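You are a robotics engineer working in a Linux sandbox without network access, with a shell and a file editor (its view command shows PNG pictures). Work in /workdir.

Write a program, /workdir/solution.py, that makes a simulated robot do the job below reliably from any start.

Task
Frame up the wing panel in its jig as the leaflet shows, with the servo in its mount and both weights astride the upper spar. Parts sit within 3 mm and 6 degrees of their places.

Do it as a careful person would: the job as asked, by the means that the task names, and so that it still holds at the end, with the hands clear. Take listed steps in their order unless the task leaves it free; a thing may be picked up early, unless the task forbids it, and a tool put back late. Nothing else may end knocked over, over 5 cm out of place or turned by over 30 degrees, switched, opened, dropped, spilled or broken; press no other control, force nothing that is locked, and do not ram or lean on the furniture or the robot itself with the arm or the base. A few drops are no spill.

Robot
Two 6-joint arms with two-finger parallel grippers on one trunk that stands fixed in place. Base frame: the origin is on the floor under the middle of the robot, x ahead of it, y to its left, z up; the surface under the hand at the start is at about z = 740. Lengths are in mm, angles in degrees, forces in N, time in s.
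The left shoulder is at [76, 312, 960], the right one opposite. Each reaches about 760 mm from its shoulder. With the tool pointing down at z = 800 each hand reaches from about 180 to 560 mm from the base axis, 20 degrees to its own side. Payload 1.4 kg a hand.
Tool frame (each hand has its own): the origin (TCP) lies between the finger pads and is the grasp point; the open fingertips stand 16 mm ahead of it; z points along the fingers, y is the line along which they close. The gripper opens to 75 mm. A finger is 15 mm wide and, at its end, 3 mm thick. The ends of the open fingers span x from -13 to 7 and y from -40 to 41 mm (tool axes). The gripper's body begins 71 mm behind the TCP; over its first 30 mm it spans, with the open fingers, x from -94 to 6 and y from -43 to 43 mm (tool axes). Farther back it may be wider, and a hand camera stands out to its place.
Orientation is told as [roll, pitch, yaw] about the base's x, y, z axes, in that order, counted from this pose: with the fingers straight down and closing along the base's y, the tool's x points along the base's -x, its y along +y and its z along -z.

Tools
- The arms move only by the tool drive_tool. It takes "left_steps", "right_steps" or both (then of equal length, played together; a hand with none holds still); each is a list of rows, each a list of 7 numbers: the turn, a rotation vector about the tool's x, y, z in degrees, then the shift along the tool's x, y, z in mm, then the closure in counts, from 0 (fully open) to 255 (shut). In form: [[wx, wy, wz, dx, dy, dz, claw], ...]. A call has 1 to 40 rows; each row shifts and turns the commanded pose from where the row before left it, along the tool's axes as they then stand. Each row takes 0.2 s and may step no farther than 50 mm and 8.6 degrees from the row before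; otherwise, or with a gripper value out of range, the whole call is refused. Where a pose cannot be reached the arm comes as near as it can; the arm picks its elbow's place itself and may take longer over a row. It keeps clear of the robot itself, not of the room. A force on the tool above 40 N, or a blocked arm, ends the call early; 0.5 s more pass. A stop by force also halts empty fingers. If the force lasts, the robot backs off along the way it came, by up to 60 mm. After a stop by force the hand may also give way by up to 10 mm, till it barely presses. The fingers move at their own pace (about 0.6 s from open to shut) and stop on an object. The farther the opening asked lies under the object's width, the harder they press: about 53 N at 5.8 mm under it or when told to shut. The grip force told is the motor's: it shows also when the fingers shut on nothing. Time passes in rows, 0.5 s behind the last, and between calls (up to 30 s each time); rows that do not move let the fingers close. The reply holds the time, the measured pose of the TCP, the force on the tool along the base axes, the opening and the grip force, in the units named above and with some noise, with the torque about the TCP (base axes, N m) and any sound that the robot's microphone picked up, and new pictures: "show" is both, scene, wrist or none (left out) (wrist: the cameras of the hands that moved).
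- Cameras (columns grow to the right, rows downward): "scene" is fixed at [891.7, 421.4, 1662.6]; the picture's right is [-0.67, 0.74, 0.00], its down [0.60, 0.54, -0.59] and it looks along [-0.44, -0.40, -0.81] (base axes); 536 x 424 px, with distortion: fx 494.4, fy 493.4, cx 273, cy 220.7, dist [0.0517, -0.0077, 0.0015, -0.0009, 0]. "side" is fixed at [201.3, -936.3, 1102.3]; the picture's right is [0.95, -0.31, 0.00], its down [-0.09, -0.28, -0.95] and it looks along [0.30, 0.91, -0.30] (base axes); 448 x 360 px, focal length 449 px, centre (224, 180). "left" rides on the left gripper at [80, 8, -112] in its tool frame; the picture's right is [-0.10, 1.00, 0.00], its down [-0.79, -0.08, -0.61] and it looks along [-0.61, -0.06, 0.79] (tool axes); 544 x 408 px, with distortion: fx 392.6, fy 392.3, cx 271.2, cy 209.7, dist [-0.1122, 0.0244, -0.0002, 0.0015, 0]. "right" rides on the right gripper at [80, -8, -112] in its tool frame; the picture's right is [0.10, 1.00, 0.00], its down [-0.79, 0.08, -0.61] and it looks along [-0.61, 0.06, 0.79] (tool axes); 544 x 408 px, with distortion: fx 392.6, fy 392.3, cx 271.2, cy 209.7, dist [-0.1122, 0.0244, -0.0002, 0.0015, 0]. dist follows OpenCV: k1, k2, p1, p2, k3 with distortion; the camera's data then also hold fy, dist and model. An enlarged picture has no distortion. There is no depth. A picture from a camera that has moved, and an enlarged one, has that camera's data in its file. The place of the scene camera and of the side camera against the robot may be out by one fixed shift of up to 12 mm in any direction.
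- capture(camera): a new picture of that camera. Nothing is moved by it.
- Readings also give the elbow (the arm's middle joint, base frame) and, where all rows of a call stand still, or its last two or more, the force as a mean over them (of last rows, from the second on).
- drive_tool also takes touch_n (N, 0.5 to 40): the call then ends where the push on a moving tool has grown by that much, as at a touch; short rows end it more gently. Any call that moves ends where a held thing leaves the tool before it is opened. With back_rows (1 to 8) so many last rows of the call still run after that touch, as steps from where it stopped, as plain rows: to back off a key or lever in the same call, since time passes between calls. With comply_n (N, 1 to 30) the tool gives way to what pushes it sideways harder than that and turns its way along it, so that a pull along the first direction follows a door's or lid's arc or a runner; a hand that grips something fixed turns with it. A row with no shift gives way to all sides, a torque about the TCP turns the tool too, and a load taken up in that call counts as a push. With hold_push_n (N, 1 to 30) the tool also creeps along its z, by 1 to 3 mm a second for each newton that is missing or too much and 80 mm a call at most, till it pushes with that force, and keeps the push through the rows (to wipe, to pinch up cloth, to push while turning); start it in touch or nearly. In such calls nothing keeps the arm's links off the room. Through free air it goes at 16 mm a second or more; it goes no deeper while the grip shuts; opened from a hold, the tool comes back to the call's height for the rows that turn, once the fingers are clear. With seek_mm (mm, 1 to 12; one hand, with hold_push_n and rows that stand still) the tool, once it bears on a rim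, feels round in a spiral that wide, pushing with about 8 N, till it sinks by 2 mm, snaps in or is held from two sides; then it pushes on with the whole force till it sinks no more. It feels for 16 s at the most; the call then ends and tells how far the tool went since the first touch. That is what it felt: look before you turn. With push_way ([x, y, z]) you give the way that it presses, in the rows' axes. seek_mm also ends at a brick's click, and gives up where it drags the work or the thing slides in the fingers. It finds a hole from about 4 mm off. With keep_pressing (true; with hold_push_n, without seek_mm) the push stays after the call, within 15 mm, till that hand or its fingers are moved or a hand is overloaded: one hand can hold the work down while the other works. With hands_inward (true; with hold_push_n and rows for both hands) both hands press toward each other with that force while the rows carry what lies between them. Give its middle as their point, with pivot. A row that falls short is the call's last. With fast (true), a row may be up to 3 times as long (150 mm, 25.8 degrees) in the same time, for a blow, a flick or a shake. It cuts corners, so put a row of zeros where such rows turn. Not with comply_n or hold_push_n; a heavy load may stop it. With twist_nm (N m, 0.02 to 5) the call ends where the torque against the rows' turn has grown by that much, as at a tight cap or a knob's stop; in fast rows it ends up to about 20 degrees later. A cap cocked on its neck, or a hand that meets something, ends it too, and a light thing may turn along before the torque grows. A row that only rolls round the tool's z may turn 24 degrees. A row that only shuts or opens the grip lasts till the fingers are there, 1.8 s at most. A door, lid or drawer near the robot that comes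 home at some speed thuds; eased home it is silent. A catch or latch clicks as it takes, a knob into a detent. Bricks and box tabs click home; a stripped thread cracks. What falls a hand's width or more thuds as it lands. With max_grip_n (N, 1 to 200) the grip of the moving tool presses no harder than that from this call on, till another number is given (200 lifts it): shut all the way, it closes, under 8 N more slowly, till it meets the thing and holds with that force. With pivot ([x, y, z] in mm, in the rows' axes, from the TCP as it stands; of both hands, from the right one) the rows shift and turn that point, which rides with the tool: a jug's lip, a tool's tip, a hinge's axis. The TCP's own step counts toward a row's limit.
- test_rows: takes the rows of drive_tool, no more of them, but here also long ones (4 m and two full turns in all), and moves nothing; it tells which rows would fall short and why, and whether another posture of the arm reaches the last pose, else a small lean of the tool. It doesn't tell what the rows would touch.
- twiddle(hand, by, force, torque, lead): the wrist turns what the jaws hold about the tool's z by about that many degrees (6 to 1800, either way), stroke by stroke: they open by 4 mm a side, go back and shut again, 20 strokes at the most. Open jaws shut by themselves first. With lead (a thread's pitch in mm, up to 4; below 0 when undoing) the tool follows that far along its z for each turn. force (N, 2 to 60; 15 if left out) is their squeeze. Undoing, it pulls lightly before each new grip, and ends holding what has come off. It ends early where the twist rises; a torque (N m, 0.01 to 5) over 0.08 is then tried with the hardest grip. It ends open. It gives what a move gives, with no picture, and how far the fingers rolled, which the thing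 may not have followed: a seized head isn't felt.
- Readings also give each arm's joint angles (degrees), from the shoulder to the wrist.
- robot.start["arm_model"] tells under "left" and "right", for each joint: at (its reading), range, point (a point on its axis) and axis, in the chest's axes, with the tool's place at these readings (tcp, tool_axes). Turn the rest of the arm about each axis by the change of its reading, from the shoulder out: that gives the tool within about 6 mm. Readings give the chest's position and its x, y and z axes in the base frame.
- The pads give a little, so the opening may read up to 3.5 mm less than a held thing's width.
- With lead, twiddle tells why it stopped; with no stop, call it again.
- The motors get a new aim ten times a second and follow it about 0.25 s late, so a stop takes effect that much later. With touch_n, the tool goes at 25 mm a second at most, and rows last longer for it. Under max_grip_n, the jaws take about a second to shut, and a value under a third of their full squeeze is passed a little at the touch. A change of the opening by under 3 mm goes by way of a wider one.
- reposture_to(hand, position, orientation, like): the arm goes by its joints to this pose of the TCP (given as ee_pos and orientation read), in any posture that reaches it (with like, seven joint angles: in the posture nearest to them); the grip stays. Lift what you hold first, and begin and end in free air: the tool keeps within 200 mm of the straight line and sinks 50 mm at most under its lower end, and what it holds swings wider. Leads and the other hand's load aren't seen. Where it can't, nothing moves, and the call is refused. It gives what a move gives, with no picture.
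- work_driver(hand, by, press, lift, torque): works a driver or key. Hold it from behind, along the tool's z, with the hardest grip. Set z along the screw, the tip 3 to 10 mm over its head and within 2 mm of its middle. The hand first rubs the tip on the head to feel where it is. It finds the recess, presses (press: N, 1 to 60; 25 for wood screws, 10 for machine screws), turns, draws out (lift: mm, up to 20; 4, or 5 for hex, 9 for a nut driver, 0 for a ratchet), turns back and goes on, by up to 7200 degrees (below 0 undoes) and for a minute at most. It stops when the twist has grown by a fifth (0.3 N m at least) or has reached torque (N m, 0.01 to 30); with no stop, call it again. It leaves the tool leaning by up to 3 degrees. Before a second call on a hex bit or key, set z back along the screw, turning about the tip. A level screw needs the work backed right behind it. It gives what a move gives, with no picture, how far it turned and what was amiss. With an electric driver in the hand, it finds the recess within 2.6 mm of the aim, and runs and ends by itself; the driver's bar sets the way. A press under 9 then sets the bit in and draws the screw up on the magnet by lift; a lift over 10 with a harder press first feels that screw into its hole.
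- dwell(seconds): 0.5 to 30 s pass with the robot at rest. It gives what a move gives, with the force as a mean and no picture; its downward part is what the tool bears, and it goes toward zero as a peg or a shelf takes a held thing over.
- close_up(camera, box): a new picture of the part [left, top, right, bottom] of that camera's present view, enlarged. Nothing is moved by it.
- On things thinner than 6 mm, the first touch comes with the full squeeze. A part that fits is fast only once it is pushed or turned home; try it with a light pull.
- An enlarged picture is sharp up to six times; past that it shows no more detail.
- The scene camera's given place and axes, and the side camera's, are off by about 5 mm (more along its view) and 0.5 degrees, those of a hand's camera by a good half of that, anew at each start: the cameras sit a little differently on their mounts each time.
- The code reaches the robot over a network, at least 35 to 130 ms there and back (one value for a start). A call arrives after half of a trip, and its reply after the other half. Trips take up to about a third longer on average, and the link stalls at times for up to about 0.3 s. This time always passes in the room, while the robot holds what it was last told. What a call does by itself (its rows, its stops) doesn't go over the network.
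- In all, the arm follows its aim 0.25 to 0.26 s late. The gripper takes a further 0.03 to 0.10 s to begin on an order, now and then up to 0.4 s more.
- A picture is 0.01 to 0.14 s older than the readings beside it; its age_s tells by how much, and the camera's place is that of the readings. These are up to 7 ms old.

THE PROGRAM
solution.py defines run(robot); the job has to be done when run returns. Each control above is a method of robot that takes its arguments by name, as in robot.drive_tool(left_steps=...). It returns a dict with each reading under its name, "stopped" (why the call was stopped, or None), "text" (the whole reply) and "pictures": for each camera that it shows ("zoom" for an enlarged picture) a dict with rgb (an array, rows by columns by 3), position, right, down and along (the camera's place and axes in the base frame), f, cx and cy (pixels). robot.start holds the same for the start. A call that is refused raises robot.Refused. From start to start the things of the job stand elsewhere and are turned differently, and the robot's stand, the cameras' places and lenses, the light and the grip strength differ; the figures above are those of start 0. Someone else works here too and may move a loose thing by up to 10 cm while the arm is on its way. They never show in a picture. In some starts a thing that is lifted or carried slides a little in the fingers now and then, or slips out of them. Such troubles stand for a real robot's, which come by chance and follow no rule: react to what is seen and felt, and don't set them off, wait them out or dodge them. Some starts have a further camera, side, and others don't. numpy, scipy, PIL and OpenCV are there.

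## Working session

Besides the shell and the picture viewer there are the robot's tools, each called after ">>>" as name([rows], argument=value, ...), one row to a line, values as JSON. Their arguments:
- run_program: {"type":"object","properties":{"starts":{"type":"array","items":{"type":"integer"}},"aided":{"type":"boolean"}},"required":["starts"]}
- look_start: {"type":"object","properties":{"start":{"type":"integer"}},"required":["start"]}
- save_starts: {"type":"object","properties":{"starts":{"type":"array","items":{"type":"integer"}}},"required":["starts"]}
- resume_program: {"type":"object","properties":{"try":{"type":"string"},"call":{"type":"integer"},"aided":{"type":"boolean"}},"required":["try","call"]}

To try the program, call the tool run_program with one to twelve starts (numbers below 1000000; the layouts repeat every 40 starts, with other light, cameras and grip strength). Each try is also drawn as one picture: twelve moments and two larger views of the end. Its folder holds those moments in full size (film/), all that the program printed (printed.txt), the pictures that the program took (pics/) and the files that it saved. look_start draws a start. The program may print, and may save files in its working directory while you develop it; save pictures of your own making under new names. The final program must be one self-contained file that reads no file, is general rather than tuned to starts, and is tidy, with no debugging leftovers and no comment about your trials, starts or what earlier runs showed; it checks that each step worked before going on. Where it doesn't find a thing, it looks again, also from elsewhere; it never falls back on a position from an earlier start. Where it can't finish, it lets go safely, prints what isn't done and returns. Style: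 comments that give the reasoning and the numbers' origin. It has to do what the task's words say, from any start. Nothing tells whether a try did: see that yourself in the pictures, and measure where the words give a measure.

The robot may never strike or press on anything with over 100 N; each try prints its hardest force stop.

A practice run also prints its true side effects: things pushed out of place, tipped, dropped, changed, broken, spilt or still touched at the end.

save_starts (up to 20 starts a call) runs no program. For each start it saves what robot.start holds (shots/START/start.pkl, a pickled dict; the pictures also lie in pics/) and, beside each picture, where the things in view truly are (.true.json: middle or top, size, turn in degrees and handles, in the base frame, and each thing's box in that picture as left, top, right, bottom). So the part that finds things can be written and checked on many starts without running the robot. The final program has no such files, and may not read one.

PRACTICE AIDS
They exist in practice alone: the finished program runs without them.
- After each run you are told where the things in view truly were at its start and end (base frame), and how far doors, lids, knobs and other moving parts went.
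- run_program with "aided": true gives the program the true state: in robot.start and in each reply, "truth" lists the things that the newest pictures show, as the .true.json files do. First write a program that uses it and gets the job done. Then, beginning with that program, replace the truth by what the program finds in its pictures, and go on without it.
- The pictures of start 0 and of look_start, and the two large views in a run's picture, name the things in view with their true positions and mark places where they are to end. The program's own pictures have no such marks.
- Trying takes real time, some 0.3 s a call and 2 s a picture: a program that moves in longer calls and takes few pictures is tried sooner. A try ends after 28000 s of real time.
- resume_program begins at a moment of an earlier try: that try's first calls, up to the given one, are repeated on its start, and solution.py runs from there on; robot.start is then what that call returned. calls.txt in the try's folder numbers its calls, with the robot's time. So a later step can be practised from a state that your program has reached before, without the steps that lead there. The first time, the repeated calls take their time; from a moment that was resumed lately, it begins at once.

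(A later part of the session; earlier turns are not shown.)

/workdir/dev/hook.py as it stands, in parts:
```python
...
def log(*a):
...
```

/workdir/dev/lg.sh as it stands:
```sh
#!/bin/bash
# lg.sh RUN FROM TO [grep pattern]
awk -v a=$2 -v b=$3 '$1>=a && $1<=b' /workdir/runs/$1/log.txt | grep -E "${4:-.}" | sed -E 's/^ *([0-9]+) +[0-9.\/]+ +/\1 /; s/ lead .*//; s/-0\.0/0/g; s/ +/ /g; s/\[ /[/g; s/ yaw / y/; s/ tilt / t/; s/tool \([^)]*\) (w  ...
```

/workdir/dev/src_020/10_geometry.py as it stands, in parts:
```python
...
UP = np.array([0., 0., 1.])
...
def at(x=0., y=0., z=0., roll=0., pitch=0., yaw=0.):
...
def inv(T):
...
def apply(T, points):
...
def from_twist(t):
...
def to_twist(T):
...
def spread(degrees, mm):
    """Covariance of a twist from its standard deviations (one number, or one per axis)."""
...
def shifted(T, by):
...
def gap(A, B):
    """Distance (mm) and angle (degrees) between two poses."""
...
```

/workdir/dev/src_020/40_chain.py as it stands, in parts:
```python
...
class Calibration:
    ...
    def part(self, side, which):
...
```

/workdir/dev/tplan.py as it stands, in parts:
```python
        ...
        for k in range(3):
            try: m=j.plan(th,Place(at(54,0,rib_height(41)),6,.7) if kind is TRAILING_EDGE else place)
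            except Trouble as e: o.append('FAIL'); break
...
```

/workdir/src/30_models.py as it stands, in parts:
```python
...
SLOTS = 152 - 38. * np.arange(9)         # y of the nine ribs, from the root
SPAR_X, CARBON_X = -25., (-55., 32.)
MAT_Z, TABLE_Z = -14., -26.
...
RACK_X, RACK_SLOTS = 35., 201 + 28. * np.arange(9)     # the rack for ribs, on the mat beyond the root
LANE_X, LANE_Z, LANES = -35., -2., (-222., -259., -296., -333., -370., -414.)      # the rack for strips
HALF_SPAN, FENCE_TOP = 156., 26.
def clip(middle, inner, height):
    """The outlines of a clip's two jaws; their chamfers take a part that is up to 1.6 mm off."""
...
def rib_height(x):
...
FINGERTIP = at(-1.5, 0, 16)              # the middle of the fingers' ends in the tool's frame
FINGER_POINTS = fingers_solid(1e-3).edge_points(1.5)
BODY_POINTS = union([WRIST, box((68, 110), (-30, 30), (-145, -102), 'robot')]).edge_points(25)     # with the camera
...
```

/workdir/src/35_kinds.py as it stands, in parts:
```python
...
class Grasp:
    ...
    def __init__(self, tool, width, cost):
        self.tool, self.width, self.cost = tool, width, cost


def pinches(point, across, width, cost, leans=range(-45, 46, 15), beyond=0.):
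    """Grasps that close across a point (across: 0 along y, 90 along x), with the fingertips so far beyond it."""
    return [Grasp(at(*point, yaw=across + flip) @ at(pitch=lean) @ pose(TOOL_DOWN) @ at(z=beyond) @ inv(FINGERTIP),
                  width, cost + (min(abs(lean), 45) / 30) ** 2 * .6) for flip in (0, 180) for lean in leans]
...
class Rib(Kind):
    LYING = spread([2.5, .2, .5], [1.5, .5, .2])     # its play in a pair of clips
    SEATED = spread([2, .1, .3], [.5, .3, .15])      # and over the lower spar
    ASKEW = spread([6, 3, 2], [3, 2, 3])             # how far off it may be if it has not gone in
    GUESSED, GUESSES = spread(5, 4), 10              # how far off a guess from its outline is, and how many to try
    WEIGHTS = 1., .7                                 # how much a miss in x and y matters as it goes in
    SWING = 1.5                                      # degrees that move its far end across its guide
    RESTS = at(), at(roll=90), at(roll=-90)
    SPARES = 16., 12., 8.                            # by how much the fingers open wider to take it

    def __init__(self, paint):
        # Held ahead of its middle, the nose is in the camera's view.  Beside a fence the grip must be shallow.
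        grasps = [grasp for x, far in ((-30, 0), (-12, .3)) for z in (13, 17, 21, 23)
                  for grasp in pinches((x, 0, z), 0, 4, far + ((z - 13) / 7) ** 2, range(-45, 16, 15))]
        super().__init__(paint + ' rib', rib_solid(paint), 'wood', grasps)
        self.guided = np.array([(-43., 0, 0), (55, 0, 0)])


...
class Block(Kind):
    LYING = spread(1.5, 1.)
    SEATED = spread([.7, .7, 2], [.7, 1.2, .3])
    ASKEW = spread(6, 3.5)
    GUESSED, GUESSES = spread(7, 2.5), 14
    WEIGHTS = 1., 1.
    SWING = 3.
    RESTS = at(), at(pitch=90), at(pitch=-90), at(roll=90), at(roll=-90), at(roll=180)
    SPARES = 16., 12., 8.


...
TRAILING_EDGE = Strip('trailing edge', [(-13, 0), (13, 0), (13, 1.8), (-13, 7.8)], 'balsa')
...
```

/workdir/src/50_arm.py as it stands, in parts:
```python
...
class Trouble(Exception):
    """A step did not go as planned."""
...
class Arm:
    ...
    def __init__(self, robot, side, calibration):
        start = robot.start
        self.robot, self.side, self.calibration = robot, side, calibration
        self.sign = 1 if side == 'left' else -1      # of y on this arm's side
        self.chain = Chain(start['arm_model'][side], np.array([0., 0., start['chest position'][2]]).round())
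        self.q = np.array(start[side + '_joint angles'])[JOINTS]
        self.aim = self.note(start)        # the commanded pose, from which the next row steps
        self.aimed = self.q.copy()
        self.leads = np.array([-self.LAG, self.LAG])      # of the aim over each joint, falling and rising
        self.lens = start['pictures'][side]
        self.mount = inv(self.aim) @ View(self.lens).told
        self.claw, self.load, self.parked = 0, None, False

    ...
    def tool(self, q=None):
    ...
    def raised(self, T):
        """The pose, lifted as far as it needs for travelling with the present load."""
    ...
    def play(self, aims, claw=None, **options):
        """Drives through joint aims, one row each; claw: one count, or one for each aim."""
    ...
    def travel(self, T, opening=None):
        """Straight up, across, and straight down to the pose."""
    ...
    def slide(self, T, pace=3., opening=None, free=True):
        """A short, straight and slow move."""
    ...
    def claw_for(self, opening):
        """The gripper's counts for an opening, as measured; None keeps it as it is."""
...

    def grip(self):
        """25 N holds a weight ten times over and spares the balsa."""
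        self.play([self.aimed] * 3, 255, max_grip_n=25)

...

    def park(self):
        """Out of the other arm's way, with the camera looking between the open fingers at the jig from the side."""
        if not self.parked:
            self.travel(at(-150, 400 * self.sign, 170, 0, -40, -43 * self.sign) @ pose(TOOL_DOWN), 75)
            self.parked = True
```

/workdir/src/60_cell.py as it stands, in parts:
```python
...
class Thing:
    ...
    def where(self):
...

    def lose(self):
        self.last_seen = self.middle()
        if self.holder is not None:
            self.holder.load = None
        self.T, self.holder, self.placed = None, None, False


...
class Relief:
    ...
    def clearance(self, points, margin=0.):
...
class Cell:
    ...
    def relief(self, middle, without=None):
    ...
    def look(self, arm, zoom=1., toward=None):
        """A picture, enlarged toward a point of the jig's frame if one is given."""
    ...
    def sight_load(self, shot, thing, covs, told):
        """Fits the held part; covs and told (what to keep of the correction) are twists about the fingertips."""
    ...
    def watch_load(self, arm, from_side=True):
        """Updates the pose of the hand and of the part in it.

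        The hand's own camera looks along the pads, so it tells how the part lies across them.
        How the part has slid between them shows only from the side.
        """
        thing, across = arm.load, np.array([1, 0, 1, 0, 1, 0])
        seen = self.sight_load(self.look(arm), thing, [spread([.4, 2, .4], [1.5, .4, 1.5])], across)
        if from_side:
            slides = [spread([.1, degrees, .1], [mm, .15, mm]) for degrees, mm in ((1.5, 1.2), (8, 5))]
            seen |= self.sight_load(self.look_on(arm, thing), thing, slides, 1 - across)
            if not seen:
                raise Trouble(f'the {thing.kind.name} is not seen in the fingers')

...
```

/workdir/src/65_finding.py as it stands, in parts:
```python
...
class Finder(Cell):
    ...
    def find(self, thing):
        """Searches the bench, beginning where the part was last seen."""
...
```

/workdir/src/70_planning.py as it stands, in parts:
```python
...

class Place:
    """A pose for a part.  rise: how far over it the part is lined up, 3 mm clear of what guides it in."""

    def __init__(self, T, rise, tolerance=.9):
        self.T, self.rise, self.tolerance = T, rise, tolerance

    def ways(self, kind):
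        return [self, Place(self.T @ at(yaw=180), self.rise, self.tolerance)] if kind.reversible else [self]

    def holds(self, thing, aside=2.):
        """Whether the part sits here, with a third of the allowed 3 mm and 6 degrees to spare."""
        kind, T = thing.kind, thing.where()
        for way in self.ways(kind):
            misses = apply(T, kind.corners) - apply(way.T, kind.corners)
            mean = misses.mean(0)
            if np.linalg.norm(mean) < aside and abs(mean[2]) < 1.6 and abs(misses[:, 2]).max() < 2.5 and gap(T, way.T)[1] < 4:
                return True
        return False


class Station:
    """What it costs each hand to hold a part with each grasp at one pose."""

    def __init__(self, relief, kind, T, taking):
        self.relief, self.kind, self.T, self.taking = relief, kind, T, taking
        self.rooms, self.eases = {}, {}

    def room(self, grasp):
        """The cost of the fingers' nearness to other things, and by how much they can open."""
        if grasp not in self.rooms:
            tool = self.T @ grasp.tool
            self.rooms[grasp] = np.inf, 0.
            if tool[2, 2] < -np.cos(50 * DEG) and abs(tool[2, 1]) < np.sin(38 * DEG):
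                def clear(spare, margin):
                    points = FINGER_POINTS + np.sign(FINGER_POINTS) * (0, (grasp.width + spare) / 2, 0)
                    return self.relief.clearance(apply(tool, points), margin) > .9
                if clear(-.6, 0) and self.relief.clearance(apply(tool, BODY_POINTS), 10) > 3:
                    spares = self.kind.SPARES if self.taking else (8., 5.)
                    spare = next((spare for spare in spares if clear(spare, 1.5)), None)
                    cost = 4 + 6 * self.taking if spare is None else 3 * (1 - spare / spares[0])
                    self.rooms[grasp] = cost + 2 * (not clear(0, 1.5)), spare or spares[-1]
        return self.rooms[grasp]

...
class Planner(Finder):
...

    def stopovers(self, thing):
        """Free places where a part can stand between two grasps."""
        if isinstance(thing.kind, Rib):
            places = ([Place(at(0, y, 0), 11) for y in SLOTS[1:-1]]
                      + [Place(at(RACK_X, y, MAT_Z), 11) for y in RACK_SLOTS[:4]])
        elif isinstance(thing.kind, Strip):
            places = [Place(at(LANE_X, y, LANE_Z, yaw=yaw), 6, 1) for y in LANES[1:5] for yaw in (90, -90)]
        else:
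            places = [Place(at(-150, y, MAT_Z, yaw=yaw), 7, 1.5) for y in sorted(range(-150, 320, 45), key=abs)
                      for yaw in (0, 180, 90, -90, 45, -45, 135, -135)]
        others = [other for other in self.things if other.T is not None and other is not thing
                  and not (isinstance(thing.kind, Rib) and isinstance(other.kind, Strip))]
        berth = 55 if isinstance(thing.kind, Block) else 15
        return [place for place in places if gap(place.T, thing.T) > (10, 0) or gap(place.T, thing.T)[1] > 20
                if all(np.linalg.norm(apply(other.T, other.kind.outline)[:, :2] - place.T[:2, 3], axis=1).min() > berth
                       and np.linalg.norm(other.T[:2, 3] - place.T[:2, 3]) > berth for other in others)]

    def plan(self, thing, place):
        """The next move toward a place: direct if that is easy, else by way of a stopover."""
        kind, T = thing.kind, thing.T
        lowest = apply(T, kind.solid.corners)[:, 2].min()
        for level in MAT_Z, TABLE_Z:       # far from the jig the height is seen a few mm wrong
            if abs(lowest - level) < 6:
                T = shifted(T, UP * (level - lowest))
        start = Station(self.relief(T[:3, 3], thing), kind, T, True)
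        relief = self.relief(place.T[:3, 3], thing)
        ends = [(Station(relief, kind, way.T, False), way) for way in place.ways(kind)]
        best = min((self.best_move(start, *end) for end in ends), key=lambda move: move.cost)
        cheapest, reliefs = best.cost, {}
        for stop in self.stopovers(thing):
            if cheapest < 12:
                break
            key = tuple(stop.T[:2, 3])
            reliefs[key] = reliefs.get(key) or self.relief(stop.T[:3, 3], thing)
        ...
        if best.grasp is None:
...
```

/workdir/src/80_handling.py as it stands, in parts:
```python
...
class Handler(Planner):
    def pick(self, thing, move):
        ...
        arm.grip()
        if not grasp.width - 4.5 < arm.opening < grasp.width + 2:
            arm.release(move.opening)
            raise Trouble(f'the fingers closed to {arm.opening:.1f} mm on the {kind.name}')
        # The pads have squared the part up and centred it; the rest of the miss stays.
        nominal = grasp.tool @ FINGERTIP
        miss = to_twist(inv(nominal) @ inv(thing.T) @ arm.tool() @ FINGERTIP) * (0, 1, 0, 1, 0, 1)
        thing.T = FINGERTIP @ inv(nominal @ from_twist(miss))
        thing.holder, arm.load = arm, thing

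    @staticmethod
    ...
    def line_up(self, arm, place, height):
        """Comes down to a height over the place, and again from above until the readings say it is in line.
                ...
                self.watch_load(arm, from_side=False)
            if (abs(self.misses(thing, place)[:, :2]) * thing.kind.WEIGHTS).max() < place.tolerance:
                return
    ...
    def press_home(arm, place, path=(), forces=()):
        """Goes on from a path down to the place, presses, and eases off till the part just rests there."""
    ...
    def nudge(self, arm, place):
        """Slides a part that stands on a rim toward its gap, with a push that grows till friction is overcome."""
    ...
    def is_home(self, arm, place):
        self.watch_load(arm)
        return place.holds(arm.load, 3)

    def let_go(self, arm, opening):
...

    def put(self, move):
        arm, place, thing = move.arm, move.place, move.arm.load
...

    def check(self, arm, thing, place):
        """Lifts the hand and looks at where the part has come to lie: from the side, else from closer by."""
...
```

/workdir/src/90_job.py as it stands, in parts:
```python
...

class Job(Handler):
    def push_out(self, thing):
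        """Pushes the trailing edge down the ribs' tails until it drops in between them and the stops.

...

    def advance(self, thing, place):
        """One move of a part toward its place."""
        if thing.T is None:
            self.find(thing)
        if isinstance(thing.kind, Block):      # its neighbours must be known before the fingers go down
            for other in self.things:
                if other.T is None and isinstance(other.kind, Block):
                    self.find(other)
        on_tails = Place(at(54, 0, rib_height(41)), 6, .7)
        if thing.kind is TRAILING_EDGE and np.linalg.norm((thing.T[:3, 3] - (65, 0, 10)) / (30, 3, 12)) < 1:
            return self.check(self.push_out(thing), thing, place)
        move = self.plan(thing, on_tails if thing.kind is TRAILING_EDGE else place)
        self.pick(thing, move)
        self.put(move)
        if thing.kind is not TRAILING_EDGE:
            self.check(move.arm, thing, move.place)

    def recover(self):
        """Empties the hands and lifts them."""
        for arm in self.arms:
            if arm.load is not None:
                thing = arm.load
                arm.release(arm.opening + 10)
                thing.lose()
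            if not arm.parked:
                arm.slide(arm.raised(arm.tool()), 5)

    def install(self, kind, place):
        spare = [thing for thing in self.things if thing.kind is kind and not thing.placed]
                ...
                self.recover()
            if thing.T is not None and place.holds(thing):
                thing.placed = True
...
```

```bash
cd /workdir; dev/lg.sh 022_start8 160 214 'PLAN|play|load|locate|home|NUDGE|LINE' | cut -c1-165 | tail -n +8 | head -48
```

```text
168 play r 5 tool (-5.2 200.1 20.0|0.2 -29.9 0) w 19.9 F [3.5 5.8 -0.1] 
169 locate r balsa rib T 0.85 71 (35.7 201.0 -14.6|0.2 -0.1 -0.1) TRUE [35. 201. 0.] y-90.0 t0 off [-0.6 0.1 0.8]
170 play r 7 tool (-3.9 199.7 21.9|0.2 -30.1 -0.3) w 19.9 F [-1.1 -1.1 -0.1] 
171 locate r balsa rib T 0.87 74 (35.7 201.0 -14.6|0.3 -0.2 -0.1) TRUE [35. 201. 0.] y-90.0 t0 off [-0.7 0.1 0.8]
172 play r 3 tool (-4.4 200.7 19.6|0.4 -30.3 -0.4) w 3.2 F [0.9 1.3 1.2] 
174 play r 45 w 3.2 F [0.3 0.8 1.1] held (1.0 -153.1 37.0|0 0.1 -0.1)
175 load own T 0.79 38 (3.5 -150.7 38.5|0.6 -0.4 0.3) slid [-0.3 -0. 0.1] TRUE [4. -151. 57.] y-90.0 t1 off [0.6 -0.2 4.7]
176 load side T 0.66 60 [29|28] (3.5 -150.7 41.4|0.6 -0.2 0.3) slid [0.2 -1.6 -2.6] TRUE [4. -151. 57.] y-90.0 t1 off [0.6 -0.2 1.8]
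176 LINE_UP
177 play r 17 w 3.2 F [0. 0.1 2.2] held (0.1 -152.8 10.9|-0.1 -0.2 0)
178 load own T 0.83 34 (-0.3 -153.5 10.2|-0.1 0.0 -0.3) slid [0.2 0.2 0. ] TRUE [0. -154. 25.] y-90.0 t0 off [0.3 -0.5 1. ]
179 play r 7 w 3.2 F [-2. -0.3 0.4] held (-0.8 -151.7 10.3|0.1 0.1 0.2)
180 play r 13 w 3.2 F [-2.7 0.3 5.2] held (0.4 -151.7 2.8|-0.1 -0.2 -0.1)
181 load own T 0.89 39 (0.2 -151.3 2.8|-0.6 -0.2 0.3) slid [0.3 -0.4 0.1] TRUE [0. -151. 18.] y-90.0 t1 off [-0.2 0.2 1.4]
182 load side T 0.78 109 [78|78] (0.8 -151.3 3.9|-0.6 -0.5 0.3) slid [-0.3 -0.9 -0.5] TRUE [0. -151. 18.] y-90.0 t1 off [-0.7 0.2 0.3]
182 is_home -> False
182 NUDGE
183 play r 23 w 3.2 F [-3.5 -0.1 5.1] held (0.1 -150.6 3.3|0 -0.1 0.3)
184 load own T 0.93 41 (0.6 -151.2 3.3|-0.6 -0.1 0.2) slid [0.5 -0.3 0. ] TRUE [0. -151. 17.] y-90.0 t0 off [-0.6 0.1 -0.1]
185 load side T 0.71 100 [59|51] (0.4 -151.2 3.3|-0.6 -0.1 0.2) slid [0. 0.1 -0.1] TRUE [0. -151. 17.] y-90.0 t0 off [-0.4 0.1 -0.1]
185 is_home -> False
185 LINE_UP
186 play r 10 w 3.2 F [-0.3 0.2 1.3] held (0 -152.3 10.9|0 0.2 0)
187 load own T 0.98 43 (0.4 -152.3 10.6|0.2 0.2 0) slid [-0.1 0.1 0.1] TRUE [0. -153. 25.] y-90.0 t1 off [-0.4 -0.6 0.6]
188 play r 13 w 3.2 F [-2.5 0.3 9.3] held (2.7 -151.7 7.1|-0.1 -0.7 0.1)
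189 load own T 0.98 42 (3.1 -151.5 7.6|0.2 -0.8 0.0) slid [-0.1 0.1 -0. ] TRUE [3. -152. 22.] y-90.0 t1 off [0.1 -0.5 0.6]
190 load side T 0.89 127 [112|92] (3.2 -151.5 7.8|0.2 -0.8 0.0) slid [0.1 -0.3 -0.1] TRUE [3. -152. 22.] y-90.0 t1 off [-0. -0.5 0.4]
190 is_home -> False
190 NUDGE
191 play r 25 w 3.2 F [-4.2 0.7 7.9] held (0 -151.4 4.3|-0.1 -0.1 0.1)
192 load own T 0.91 41 (-0.2 -151.4 4.1|-0.5 -0.2 0.2) slid [0.2 -0.3 -0.1] TRUE [0. -151. 18.] y-90.0 t0 off [0.2 0.3 0.1]
193 load side T 0.81 116 [89|75] (-0.4 -151.4 4.1|-0.5 -0.3 0.2) slid [-0.1 0.3 -0.1] TRUE [0. -151. 18.] y-90.0 t0 off [0.5 0.3 0.1]
193 is_home -> False
193 LINE_UP
194 play r 10 w 3.2 F [0.4 0.6 0.2] held (1.2 -152.4 10.7|0.1 0.0 -0.1)
195 load own T 0.98 42 (1.6 -152.3 10.4|0.3 0.0 -0.1) slid [-0.1 0.2 0. ] TRUE [2. -153. 24.] y-90.0 t1 off [0.4 -0.6 -0.2]
196 play r 7 w 3.2 F [-1. 0.1 1.8] held (-0.4 -153.4 10.6|0 0.3 -0.2)
197 play r 7 w 3.2 F [0.2 -0.9 1.4] held (-0.2 -152.1 10.7|-0.1 0.1 -0.1)
198 play r 13 w 3.2 F [-4.6 -1.3 8.9] held (3.4 -152.0 7.5|0.0 -0.8 0.0)
199 load own T 0.98 42 (3.7 -151.0 7.9|0.3 -0.9 0.2) slid [-0.2 0.1 0. ] TRUE [4. -151. 22.] y-90.0 t1 off [0.5 0.1 0.3]
200 load side T 0.87 124 [105|87] (3.6 -151.0 7.9|0.3 -1.0 0.2) slid [-0. 0.1 -0. ] TRUE [4. -151. 22.] y-90.0 t1 off [0.6 0.1 0.3]
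200 is_home -> False
200 NUDGE
201 play r 25 w 3.2 F [-4.6 -0.5 6.6] held (-0.8 -151.5 4.4|-0.2 -0.1 0)
202 load own T 0.93 41 (-0.7 -151.3 4.1|-0.5 -0.1 0.3) slid [0.2 -0.3 -0. ] TRUE [-1. -152. 18.] y-90.0 t0 off [-0.2 -0.8 0.1]
203 load side T 0.84 118 [95|85] (-0.6 -151.3 4.0|-0.5 -0.1 0.3) slid [-0. -0. 0.2] TRUE [-1. -151. 18.] y-90.0 t0 off [-0.3 0.2 0.2]
203 is_home -> False
203 LINE_UP
```

```bash
cd /workdir; dev/lg.sh 022_start2 21 72 'PLAN|play|load|locate|home|NUDGE|LINE' | cut -c1-165 | grep -v '^[0-9]* play . [0-9]* tool' | head -42;  dev/lg.sh 022_start2 70 72 'locate'
```

```text
21 PLAN spruce spar right tip [0. 19. 3.] from (-59.2 -221.8 16.0|0.1 -15.0 -0.1) to (-25.0 -24.6 18.1|0.0 -15.0 90.0) cost 2.1 final T open 24.0 16.0
23 locate r spruce spar T 0.99 160 (-34.6 -221.6 -2.0|0 -0.4 89.9) TRUE [-35. -222. 2.] y0.0 t0 off [-0.4 -0.3 0. ]
25 locate r spruce spar T 1.00 173 (-34.6 -221.6 -2.0|0.0 -0.8 90.0) TRUE [-35. -222. 2.] y0.0 t0 off [-0.4 -0.3 0. ]
28 play r 42 w 6.9 F [0.6 0.3 1.5] held (-23.5 -1.3 36.1|0.2 0 179.9)
29 load own T 1.00 61 (-22.3 -4.4 36.2|0.7 0.0 179.7) slid [-0.4 0.1 0.2] TRUE [-22. -4. 39.] y90.0 t4 off [0.3 0.3 -1.2]
30 load side T 0.92 171 [156|154] (-22.3 -5.1 35.1|3.8 0.0 179.7) slid [3.1 0.6 -0.1] TRUE [-22. -4. 39.] y90.0 t4 off [0.3 0.8 -0.1]
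30 LINE_UP
31 play r 6 w 6.9 F [-1.8 0. -0.2] held (-25.5 0.3 28.8|-0.1 0.0 179.9)
32 load own T 1.00 57 (-25.3 0.3 29.0|0.0 -0.1 -179.9) slid [-0.3 0.1 0.1] TRUE [-25. 1. 33.] y90.0 t0 off [0.3 0.7 -0. ]
32 LINE_UP
33 play r 11 w 6.9 F [-0.6 0. -0.2] held (-26.4 -0.7 8.7|0.0 -0.4 180.0)
34 load own T 1.00 69 (-25.9 -1.3 8.3|0.0 -0.6 180.0) slid [-0.3 0.1 0.1] TRUE [-26. -1. 13.] y90.0 t0 off [-0.1 0.3 0.7]
35 play r 7 w 6.9 F [1.1 -1.3 1.3] held (-25.0 1.0 8.7|0.0 -0.1 -179.9)
36 play r 12 w 6.9 F [-0.4 0.5 3.6] held (-25.5 -0.2 2.1|-0.1 -0.3 179.7)
37 load own T 1.00 61 (-24.9 -0.9 2.0|0 -0.4 179.7) slid [-0.2 0.1 0. ] TRUE [-25. 0. 6.] y90.0 t1 off [-0.1 0.9 -0. ]
38 load side T 0.99 160 [158|154] (-24.9 0 2.2|0.1 -0.4 179.7) slid [0.1 -0.9 0.1] TRUE [-25. 0. 6.] y90.0 t1 off [-0.1 0. -0.2]
38 is_home -> False
38 NUDGE
39 play r 22 w 6.9 F [-2.6 -0.2 2.4] held (-25.6 0.3 2.3|0.0 -0.1 179.8)
40 load own T 1.00 63 (-25.0 -0.2 2.4|0 -0.3 179.8) slid [-0.2 0.1 0. ] TRUE [-25. -1. 6.] y90.0 t1 off [-0. -0.8 -0.4]
41 load side T 0.99 160 [159|157] (-25.0 0 2.2|-0.1 -0.3 179.8) slid [-0. -0.1 0.2] TRUE [-25. -1. 6.] y90.0 t1 off [-0. -0.9 -0.2]
41 is_home -> False
41 LINE_UP
42 play r 10 w 6.9 F [-0.6 0.6 0.4] held (-24.6 1.2 9.1|-0.1 0.3 -179.9)
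43 load own T 1.00 60 (-23.8 -0.2 9.0|-0.1 0.1 -179.9) slid [-0.2 -0.1 0. ] TRUE [-24. -1. 13.] y90.0 t2 off [-0.2 -0.8 0. ]
44 play r 7 w 6.9 F [-0.6 0.3 0.4] held (-25.3 1.0 9.5|0.1 0.1 -179.9)
45 play r 13 w 6.9 F [0.3 -0.6 4.4] held (-24.9 0.6 2.1|-0.2 -0.1 179.8)
46 load own T 1.00 56 (-25.0 0.7 2.2|-0.2 -0.1 179.8) slid [-0.1 0.1 0. ] TRUE [-25. 0. 7.] y90.0 t1 off [0. -0.7 0.8]
47 load side T 0.98 158 [154|154] (-25.1 0.6 2.3|-0.1 -0.1 179.8) slid [0.1 0. -0.1] TRUE [-25. 0. 7.] y90.0 t1 off [0. -0.6 0.7]
47 is_home -> False
47 NUDGE
48 play r 22 w 6.9 F [-1.2 0. 4.2] held (-25.3 -0.5 2.3|0.1 -0.2 179.7)
49 load own T 1.00 58 (-25.2 -0.4 2.3|0.1 -0.2 179.8) slid [-0.1 0. 0. ] TRUE [-25. -1. 6.] y90.0 t1 off [0.2 -0.6 -0.3]
50 load side T 0.99 160 [158|156] (-25.2 -0.5 2.2|0.1 -0.2 179.8) slid [-0. 0.1 0.1] TRUE [-25. -1. 6.] y90.0 t1 off [0.2 -0.5 -0.2]
50 is_home -> False
50 LINE_UP
51 play r 10 w 6.9 F [-0.3 -0.2 0.2] held (-24.9 0.4 9.3|0 -0.2 179.9)
52 load own T 1.00 57 (-24.2 -0.4 8.8|0 -0.2 179.9) slid [-0.1 -0. -0. ] TRUE [-24. -1. 13.] y90.0 t1 off [0.2 -0.6 0.2]
53 play r 7 w 6.9 F [0. 0.6 0.8] held (-26.5 0.8 9.1|-0.1 -0.2 179.9)
54 play r 7 w 6.9 F [-1.4 -0.2 0.9] held (-25.3 0.0 8.6|-0.1 -0.1 180.0)
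55 play r 12 w 6.9 F [3. 0.5 4.3] held (-24.9 0.8 2.9|-0.3 0.1 179.9)
56 load own T 1.00 56 (-24.6 -0.3 2.3|-0.1 0.1 179.9) slid [-0.1 0. 0. ] TRUE [-25. -1. 7.] y90.0 t2 off [-0.4 -0.7 0.7]
72 locate l spruce spar T 1.00 182 [182|177] (-25.0 0.3 -0.1|0 0.1 179.9) TRUE [-25. 1. 4.] y90.0 t0 off [0. 0.7 0.1]
```

```bash
cd /workdir; cp -r src dev/src_022; python3 - <<'E'
def sub(p,old,new):
    s=open('src/'+p).read(); assert s.count(old)==1,(p,old,s.count(old)); open('src/'+p,'w').write(s.replace(old,new))
# arm
s=open('src/50_arm.py').read()
old=s[s.index("    def grip(self):"):s.index("    def park(self):")]
sub('50_arm.py',old,'''    def rest(self, claw, **options):
        """Moves the fingers only.  With each aim in the middle of its friction band, the hand does not creep."""
        self.play([self.q + self.leads.mean(0)] * 3, claw, **options)

    def grip(self):
        """25 N holds a weight ten times over and spares the balsa."""
        try:
            self.rest(255, max_grip_n=25)
        except Trouble:                    # the first touch on a thin part is hard, and may stop the fingers
            self.rest(255, max_grip_n=25)

    def release(self, opening):
        self.load = None
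        self.rest(self.claw_for(opening))
        if self.opening > opening + 2:     # the fingers swing wide at first, and may have shut on a clip
            self.rest(self.claw_for(self.opening + 6))

''')
sub('50_arm.py',"self.claw, self.load, self.parked = 0, None, False","self.claw, self.load, self.move, self.parked = 0, None, None, False")
# kinds
sub('35_kinds.py',"for x, far in ((-30, 0), (-12, .3)) for z in (13, 17, 21, 23)","for x, far in ((-28, 0), (-12, .3)) for z in (14, 17, 20, 23)")
sub('35_kinds.py',"far + ((z - 13) / 7) ** 2","far + ((z - 14) / 7) ** 2")
sub('35_kinds.py',"""    SPARES = 16., 12., 8.                            # by how much the fingers open wider to take it
""","""    SKEW = .2                                        # degrees by which it may lie askew between the pads
""")
sub('35_kinds.py',"""    RESTS = at(),
    SPARES = 16., 12., 8.
""","""    RESTS = at(),
    SKEW = .5
""")
sub('35_kinds.py',"""at(roll=180)
    SPARES = 16., 12., 8.
""","""at(roll=180)
    SKEW = 1.
""")
# cell
sub('60_cell.py','''    def lose(self):''','''    def square(self):
        """The pads square a held part up and centre it; it can only slide and turn between them."""
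        nominal = self.holder.move.grasp.tool @ FINGERTIP
        slid = to_twist(inv(nominal) @ inv(self.T) @ FINGERTIP) * (0, 1, 0, 1, 0, 1)
        self.T = FINGERTIP @ inv(nominal @ from_twist(slid))

    def lose(self):''')
sub('60_cell.py',"""        seen = self.sight_load(self.look(arm), thing, [spread([.4, 2, .4], [1.5, .4, 1.5])], across)
""","""        thing.square()
        skew = spread([thing.kind.SKEW, 2, thing.kind.SKEW], [1.5, .5, 1.5])
        seen = self.sight_load(self.look(arm), thing, [skew], across)
""")
# planning
s=open('src/70_planning.py').read()
old=s[s.index("class Place:"):s.index("class Station:")]
sub('70_planning.py',old,'''class Place:
    """A pose for a part.  rise: how far over it the part is lined up, 3 mm clear of what guides it in."""

    def __init__(self, T, rise, guided=True):
        self.T, self.rise, self.guided = T, rise, guided

    def ways(self, kind):
        return [self, Place(self.T @ at(yaw=180), self.rise, self.guided)] if kind.reversible else [self]

    def holds(self, thing, aside=2., above=1.6):
        """Whether the part sits here, with a third of the allowed 3 mm and 6 degrees to spare."""
        kind, T = thing.kind, thing.where()
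        for way in self.ways(kind):
            misses = apply(T, kind.corners) - apply(way.T, kind.corners)
            if (np.linalg.norm(misses.mean(0)[:2]) < aside and abs(misses[:, 2].mean()) < above
                    and abs(misses[:, 2]).max() < above + .9 and gap(T, way.T)[1] < 4):
                return True
        return False

    def has_caught(self, thing):
        """Whether a held part is so far between its guides that it will drop home, should the fingers be in the way."""
        return self.holds(thing, 3, np.clip(self.rise - 6, 1.6, 4))


''')
s=open('src/70_planning.py').read()
old=s[s.index("                def clear(spare, margin):"):s.index("        return self.rooms[grasp]")]
sub('70_planning.py',old,'''                def clear(spare, margin, height=.9):
                    points = FINGER_POINTS + np.sign(FINGER_POINTS) * (0, (grasp.width + spare) / 2, 0)
                    return self.relief.clearance(apply(tool, points), margin) > height
                if clear(-.6, 0) and self.relief.clearance(apply(tool, BODY_POINTS), 10) > 3:
                    spare = next((spare for spare in (16, 12, 8, 5) if clear(spare, 1.5)), 4)
                    cost = (16 - spare) / 5 + 6 * (spare < 8) if self.taking else max(10 - spare, 0) / 2
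                    cost += 1.5 * (not clear(0, 1.5)) + 1.5 * (not clear(0, 2.5, 2.9))
                    self.rooms[grasp] = cost, max(spare, 8 if self.taking else 5)
''')
s=open('src/70_planning.py').read()
old=s[s.index("    def stopovers(self, thing):"):s.index("    def plan(self")]
sub('70_planning.py',old,'''    def stopovers(self, thing):
        """Free places where a part can stand between two grasps."""
        kind = thing.kind
        others = [other for other in self.things if other.T is not None and other is not thing]
        ribs = [other for other in others if isinstance(other.kind, Rib)]

        def free(places, berth, others):
            points = np.vstack([apply(other.T, [*other.kind.outline, other.kind.middle]) for other in others])
            return [place for place in places if np.linalg.norm((points - place.T[:3, 3])[:, :2], axis=1).min() > berth]

        if isinstance(kind, Rib):
            places = free([Place(at(0, y, 0), 11) for y in SLOTS[1:-1]]
                          + [Place(at(RACK_X, y, MAT_Z), 11) for y in RACK_SLOTS[:4]], 15, ribs)
        elif isinstance(kind, Strip):
            places = free([Place(at(LANE_X, y, LANE_Z, yaw=yaw), 6, False) for y in LANES[1:5] for yaw in (90, -90)], 15, others)
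            if all(rib.placed for rib in ribs):    # their crowns are level behind the notch, or across it for a wide strip
                places += [Place(at(SPAR_X + 11 * (kind.size[0] < 20), y, rib_height(SPAR_X), yaw=yaw), 6, False)
                           for y in (0, -38, -76, -114) for yaw in (0, 180)]
        else:
            places = free([Place(at(-150, y, MAT_Z, yaw=yaw), 7, False) for y in sorted(range(-150, 320, 45), key=abs)
                           for yaw in (0, 180, 90, -90, 45, -45, 135, -135)], 55, others)
        return [place for place in places if not place.holds(thing, 10, 5)]

''')
# handling
sub('80_handling.py','''        # The pads have squared the part up and centred it; the rest of the miss stays.
        nominal = grasp.tool @ FINGERTIP
        miss = to_twist(inv(nominal) @ inv(thing.T) @ arm.tool() @ FINGERTIP) * (0, 1, 0, 1, 0, 1)
        thing.T = FINGERTIP @ inv(nominal @ from_twist(miss))
        thing.holder, arm.load = arm, thing
''','''        move.origin = Place(thing.T, 11, isinstance(kind, Rib))
        thing.T, thing.holder, arm.load, arm.move = inv(arm.tool()) @ thing.T, arm, thing, move
        thing.square()
''')
sub('80_handling.py',"""        if not grasp.width - 4.5 < arm.opening < grasp.width + 2:
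            arm.release(move.opening)
            raise Trouble(f'the fingers closed to {arm.opening:.1f} mm on the {kind.name}')
""","""        if not grasp.fits(arm.opening):
            arm.release(max(move.opening, arm.opening + 6))
            raise Trouble(f'the fingers did not close on the {kind.name}')
""")
sub('35_kinds.py',"""        self.tool, self.width, self.cost = tool, width, cost
""","""        self.tool, self.width, self.cost = tool, width, cost

    def fits(self, opening):
        \"\"\"The pads give, so the opening may read up to 3.5 mm too little.\"\"\"
        return max(self.width - 4, 2) < opening < self.width + 2
""")
sub('80_handling.py',".max() < place.tolerance:",".max() < (.9 if place.guided else 1.5):")
sub('80_handling.py',"        return place.holds(arm.load, 3)","        return place.has_caught(arm.load)")
s=open('src/80_handling.py').read()
old=s[s.index("    def put(self, move):"):s.index("    def check(self")]
sub('80_handling.py',old,'''    def put(self, arm, place):
        """Puts the held part down; False, with the part still in the fingers, if it will not go in."""
        thing, over_fences = arm.load, FENCE_TOP + 3 - place.T[2, 3]
        arm.travel(shifted(place.T, max(place.rise + 10, over_fences + 8) * UP) @ inv(thing.T))
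        self.watch_load(arm)
        if isinstance(thing.kind, Strip) and over_fences > place.rise + 3 and place.guided:
            self.line_up(arm, place, over_fences)
        for _ in range(4):
            self.line_up(arm, place, place.rise)
            self.press_home(arm, place)
            if not place.guided or self.is_home(arm, place):
                break
            self.nudge(arm, place)
            if self.is_home(arm, place):
                break
        else:
            return False
        self.let_go(arm, arm.move.parting)
        return True

''')
# job
s=open('src/90_job.py').read()
old=s[s.index("    def advance(self"):s.index("    def install(self")]
sub('90_job.py',old,'''    def advance(self, thing, place):
        """One move of a part toward its place."""
        if thing.holder is None:
            if thing.T is None:
                self.find(thing)
            if isinstance(thing.kind, Block):      # its neighbours must be known before the fingers go down
                for other in self.things:
                    if other.T is None and isinstance(other.kind, Block):
                        self.find(other)
            if thing.kind is TRAILING_EDGE and np.linalg.norm((thing.T[:3, 3] - (65, 0, 10)) / (30, 3, 12)) < 1:
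                return self.check(self.push_out(thing), thing, place)
            self.pick(thing, self.plan(thing, ON_TAILS if thing.kind is TRAILING_EDGE else place))
        arm = thing.holder
        for target in arm.move.place, arm.move.origin:     # if it will not go in, it goes back for a new grasp
            if self.put(arm, target):
                return self.check(arm, thing, target)

    def recover(self):
        """Lifts the hands; a part that is still between the fingers stays there."""
        for arm in self.arms:
            if arm.load is not None and not arm.move.grasp.fits(arm.opening):
                arm.load.lose()
            if not arm.parked:
                arm.slide(arm.raised(arm.tool()), 5)

''')
sub('90_job.py',"\n\nclass Job(Handler):","ON_TAILS = Place(at(54, 0, rib_height(41)), 6, False)      # where the trailing edge is laid to be pushed out\n\n\nclass Job(Handler):")
sub('90_job.py',"if thing.T is not None and place.holds(thing):","if thing.T is not None and thing.holder is None and place.holds(thing):")
s=open('dev/tplan.py').read().replace("Place(at(54,0,rib_height(41)),6,.7)","ON_TAILS"); open('dev/tplan.py','w').write(s)
E
time python3 dev/tplan.py "[(517,-160),(517,-10),(417,-110),(467,-10)]"
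```

```text
(517, -160) 21 s lower spa:R(0,19,4.5)p0 y90 c2.7 | brown 1:L(-28,0,23.0)p-30 y0 c9.1 | brown 2:L(-28,0,14.0)p-30 y0 c1.6 | orange 6:R(-28,0,17.0)p-45 y0 c2.4 | orange 5:L(-28,0,17.0)p-45 y0 c2.3>76 R(-28,0,14.0)p-15 y0 c1.1 | balsa 9:R(-28,0,23.0)p-30 y0 c9.8 | balsa 8:L(-28,0,17.0)p-45 y0 c2.3>76 R(-28,0,14.0)p-15 y0 c1.0 | balsa 7:L(-28,0,17.0)p-45 y0 c2.3>76 R(-28,0,14.0)p-15 y0 c1.0 | balsa 4:L(-28,0,17.0)p-45 y0 c2.6 | balsa 3:L(-28,0,17.0)p-45 y0 c2.3 | leading e:R(0,-19,3.0)p-15 y-90 c4.8 | trailing :R(0,-19,-2.0)p-15 y-90 c2.1>0 R(0,-19,0.0)p15 y-90 c2.5 | front car:R(0,19,-2.0)p-15 y90 c0.9 | rear carb:R(0,19,-2.0)p-15 y90 c1.6 | upper spa:R(0,19,-2.0)p-15 y90 c1.0 | servo mou:R(-0,-0,6.0)p-15 y90 c4.2 | servo:FAIL | weight by:L(-0,-2,12.9)p-45 y-90 c2.4 | weight by:L(-0,-2,12.4)p-30 y-90 c1.6>-15 R(0,0,12.0)p0 y-90 c0.7
(517, -10) 36 s lower spa:R(0,19,3.0)p-15 y90 c4.2 | brown 1:L(-28,0,20.0)p-15 y0 c7.8 | brown 2:L(-28,0,14.0)p-15 y0 c1.1 | orange 6:L(-28,0,14.0)p-30 y0 c1.6 | orange 5:L(-28,0,14.0)p-30 y0 c1.4 | balsa 9:L(-28,0,17.0)p-45 y0 c2.3>-76 R(-28,0,20.0)p-15 y0 c7.8 | balsa 8:L(-28,0,17.0)p-45 y0 c2.6 | balsa 7:L(-28,0,17.0)p-45 y0 c2.3 | balsa 4:L(-28,0,14.0)p-30 y0 c1.3 | balsa 3:L(-28,0,14.0)p-15 y0 c1.2 | leading e:R(0,-19,-2.0)p0 y-90 c2.9>-38 R(0,-19,3.0)p-15 y90 c4.3 | trailing :R(0,-19,-2.0)p0 y-90 c3.3>-38 R(0,-19,1.5)p-45 y90 c4.4 | front car:R(0,19,-2.0)p-15 y90 c1.1 | rear carb:R(0,57,3.0)p-30 y90 c4.1 | upper spa:R(0,19,-2.0)p-15 y90 c1.4 | servo mou:R(0,0,6.1)p-30 y90 c10.2 | servo:FAIL | weight by:L(-0,-1,12.1)p-15 y-90 c1.1 | weight by:L(-0,-2,12.9)p-45 y-90 c3.1
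(417, -110) 22 s lower spa:R(0,19,4.5)p0 y90 c2.3 | brown 1:L(-28,0,20.0)p-15 y0 c7.5 | brown 2:L(-28,0,14.0)p-15 y0 c0.8 | orange 6:R(-28,0,14.0)p-30 y0 c1.8 | orange 5:L(-28,0,14.0)p-30 y0 c1.4 | balsa 9:R(-28,0,23.0)p-30 y0 c9.2 | balsa 8:L(-28,0,14.0)p-15 y0 c0.9>76 R(-28,0,14.0)p-15 y0 c0.8 | balsa 7:L(-28,0,17.0)p-45 y0 c3.1 | balsa 4:L(-28,0,14.0)p-15 y0 c1.1 | balsa 3:L(-28,0,14.0)p-15 y0 c0.9 | leading e:R(0,-57,4.5)p0 y-90 c8.5 | trailing :R(0,-19,-2.0)p0 y-90 c1.6 | front car:R(0,19,-2.0)p-15 y90 c0.8 | rear carb:R(0,19,-2.0)p-15 y90 c0.9 | upper spa:R(0,19,-2.0)p-15 y90 c0.8 | servo mou:FAIL | servo:FAIL | weight by:L(0,2,12.4)p30 y-90 c2.8>165 L(-0,-1,12.1)p-15 y-90 c0.8 | weight by:L(-0,-2,12.9)p-45 y-90 c3.0
(467, -10) 21 s lower spa:R(0,19,4.5)p0 y90 c2.9 | brown 1:L(-28,0,20.0)p-15 y0 c7.6 | brown 2:L(-28,0,14.0)p-15 y0 c0.8 | orange 6:L(-28,0,14.0)p-30 y0 c1.3 | orange 5:L(-28,0,14.0)p-15 y0 c1.1 | balsa 9:L(-28,0,14.0)p-15 y0 c1.0>38 R(-28,0,20.0)p-15 y0 c8.0 | balsa 8:L(-28,0,17.0)p-45 y0 c2.4 | balsa 7:L(-28,0,14.0)p-30 y0 c1.5 | balsa 4:L(-28,0,14.0)p-15 y0 c0.9 | balsa 3:L(-28,0,14.0)p-15 y0 c0.9 | leading e:R(0,-57,-2.0)p0 y-90 c2.9>-38 R(0,-19,3.0)p-15 y90 c3.8 | trailing :R(0,-57,-2.0)p0 y-90 c3.3 | front car:R(0,19,-2.0)p-15 y90 c0.9 | rear carb:R(0,19,-2.0)p-15 y90 c1.6 | upper spa:R(0,19,-2.0)p-15 y90 c1.0 | servo mou:R(0,0,6.0)p-15 y90 c4.4 | servo:FAIL | weight by:L(0,0,12.0)p0 y-90 c0.8 | weight by:L(-0,-2,12.9)p-45 y-90 c2.2
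real	1m41.197s
user	1m40.596s
sys	0m0.669s
```

```bash
cd /workdir; cat > dev/sub.py <<'E'
def sub(p,old,new):
    s=open('/workdir/src/'+p).read(); assert s.count(old)==1,(p,old,s.count(old)); open('/workdir/src/'+p,'w').write(s.replace(old,new))
def between(p,a,b,new):
    s=open('/workdir/src/'+p).read(); i=s.index(a); j=s.index(b,i) if b else len(s); open('/workdir/src/'+p,'w').write(s[:i]+new+s[j:])
E
python3 - <<'E'
exec(open('/workdir/dev/sub.py').read())
sub('90_job.py',"""            if self.put(arm, target):
                return self.check(arm, thing, target)
""","""            if self.put(arm, target):
                if target is ON_TAILS:
                    target, thing.T = TIPPED, TIPPED.T
                return self.check(arm, thing, target)
""")
sub('90_job.py',"pushed out\n","pushed out\nTIPPED = Place(at(53.5, 0, rib_height(53.5), pitch=15.5), 6, False)      # and how it then lies on their slope\n")
E
cat > dev/sm.sh <<'E'
#!/bin/bash
# sm.sh RUNNO : one line per start
for d in /workdir/runs/$1_start*; do echo -n "== ${d##*start}: "; awk '$0 ~ /STEP|is_home -> False|PRINT|TEXT|put -> False|FIND/' $d/log.txt | sed -E 's/^ *([0-9]+) +[0-9.\/]+ +/\1 /; s/ pics.*//; s/is_home -> False/NH/; s/STEP ([0-9]+).*/S\1/; s/PRINT //; s/stopped short: stopped in row [0-9]+ \([a-z ]*\)//; s/; the commanded.*//; s/\(the readings.*//; s/Not done.*/NOT DONE/' | cut -c1-90 | tr '\n' ';' | sed -E 's/[0-9]+ S([0-9]+);/&/g'; echo; done
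E
chmod +x dev/sm.sh; python3 dev/build.py
```

```text
(no output)
```

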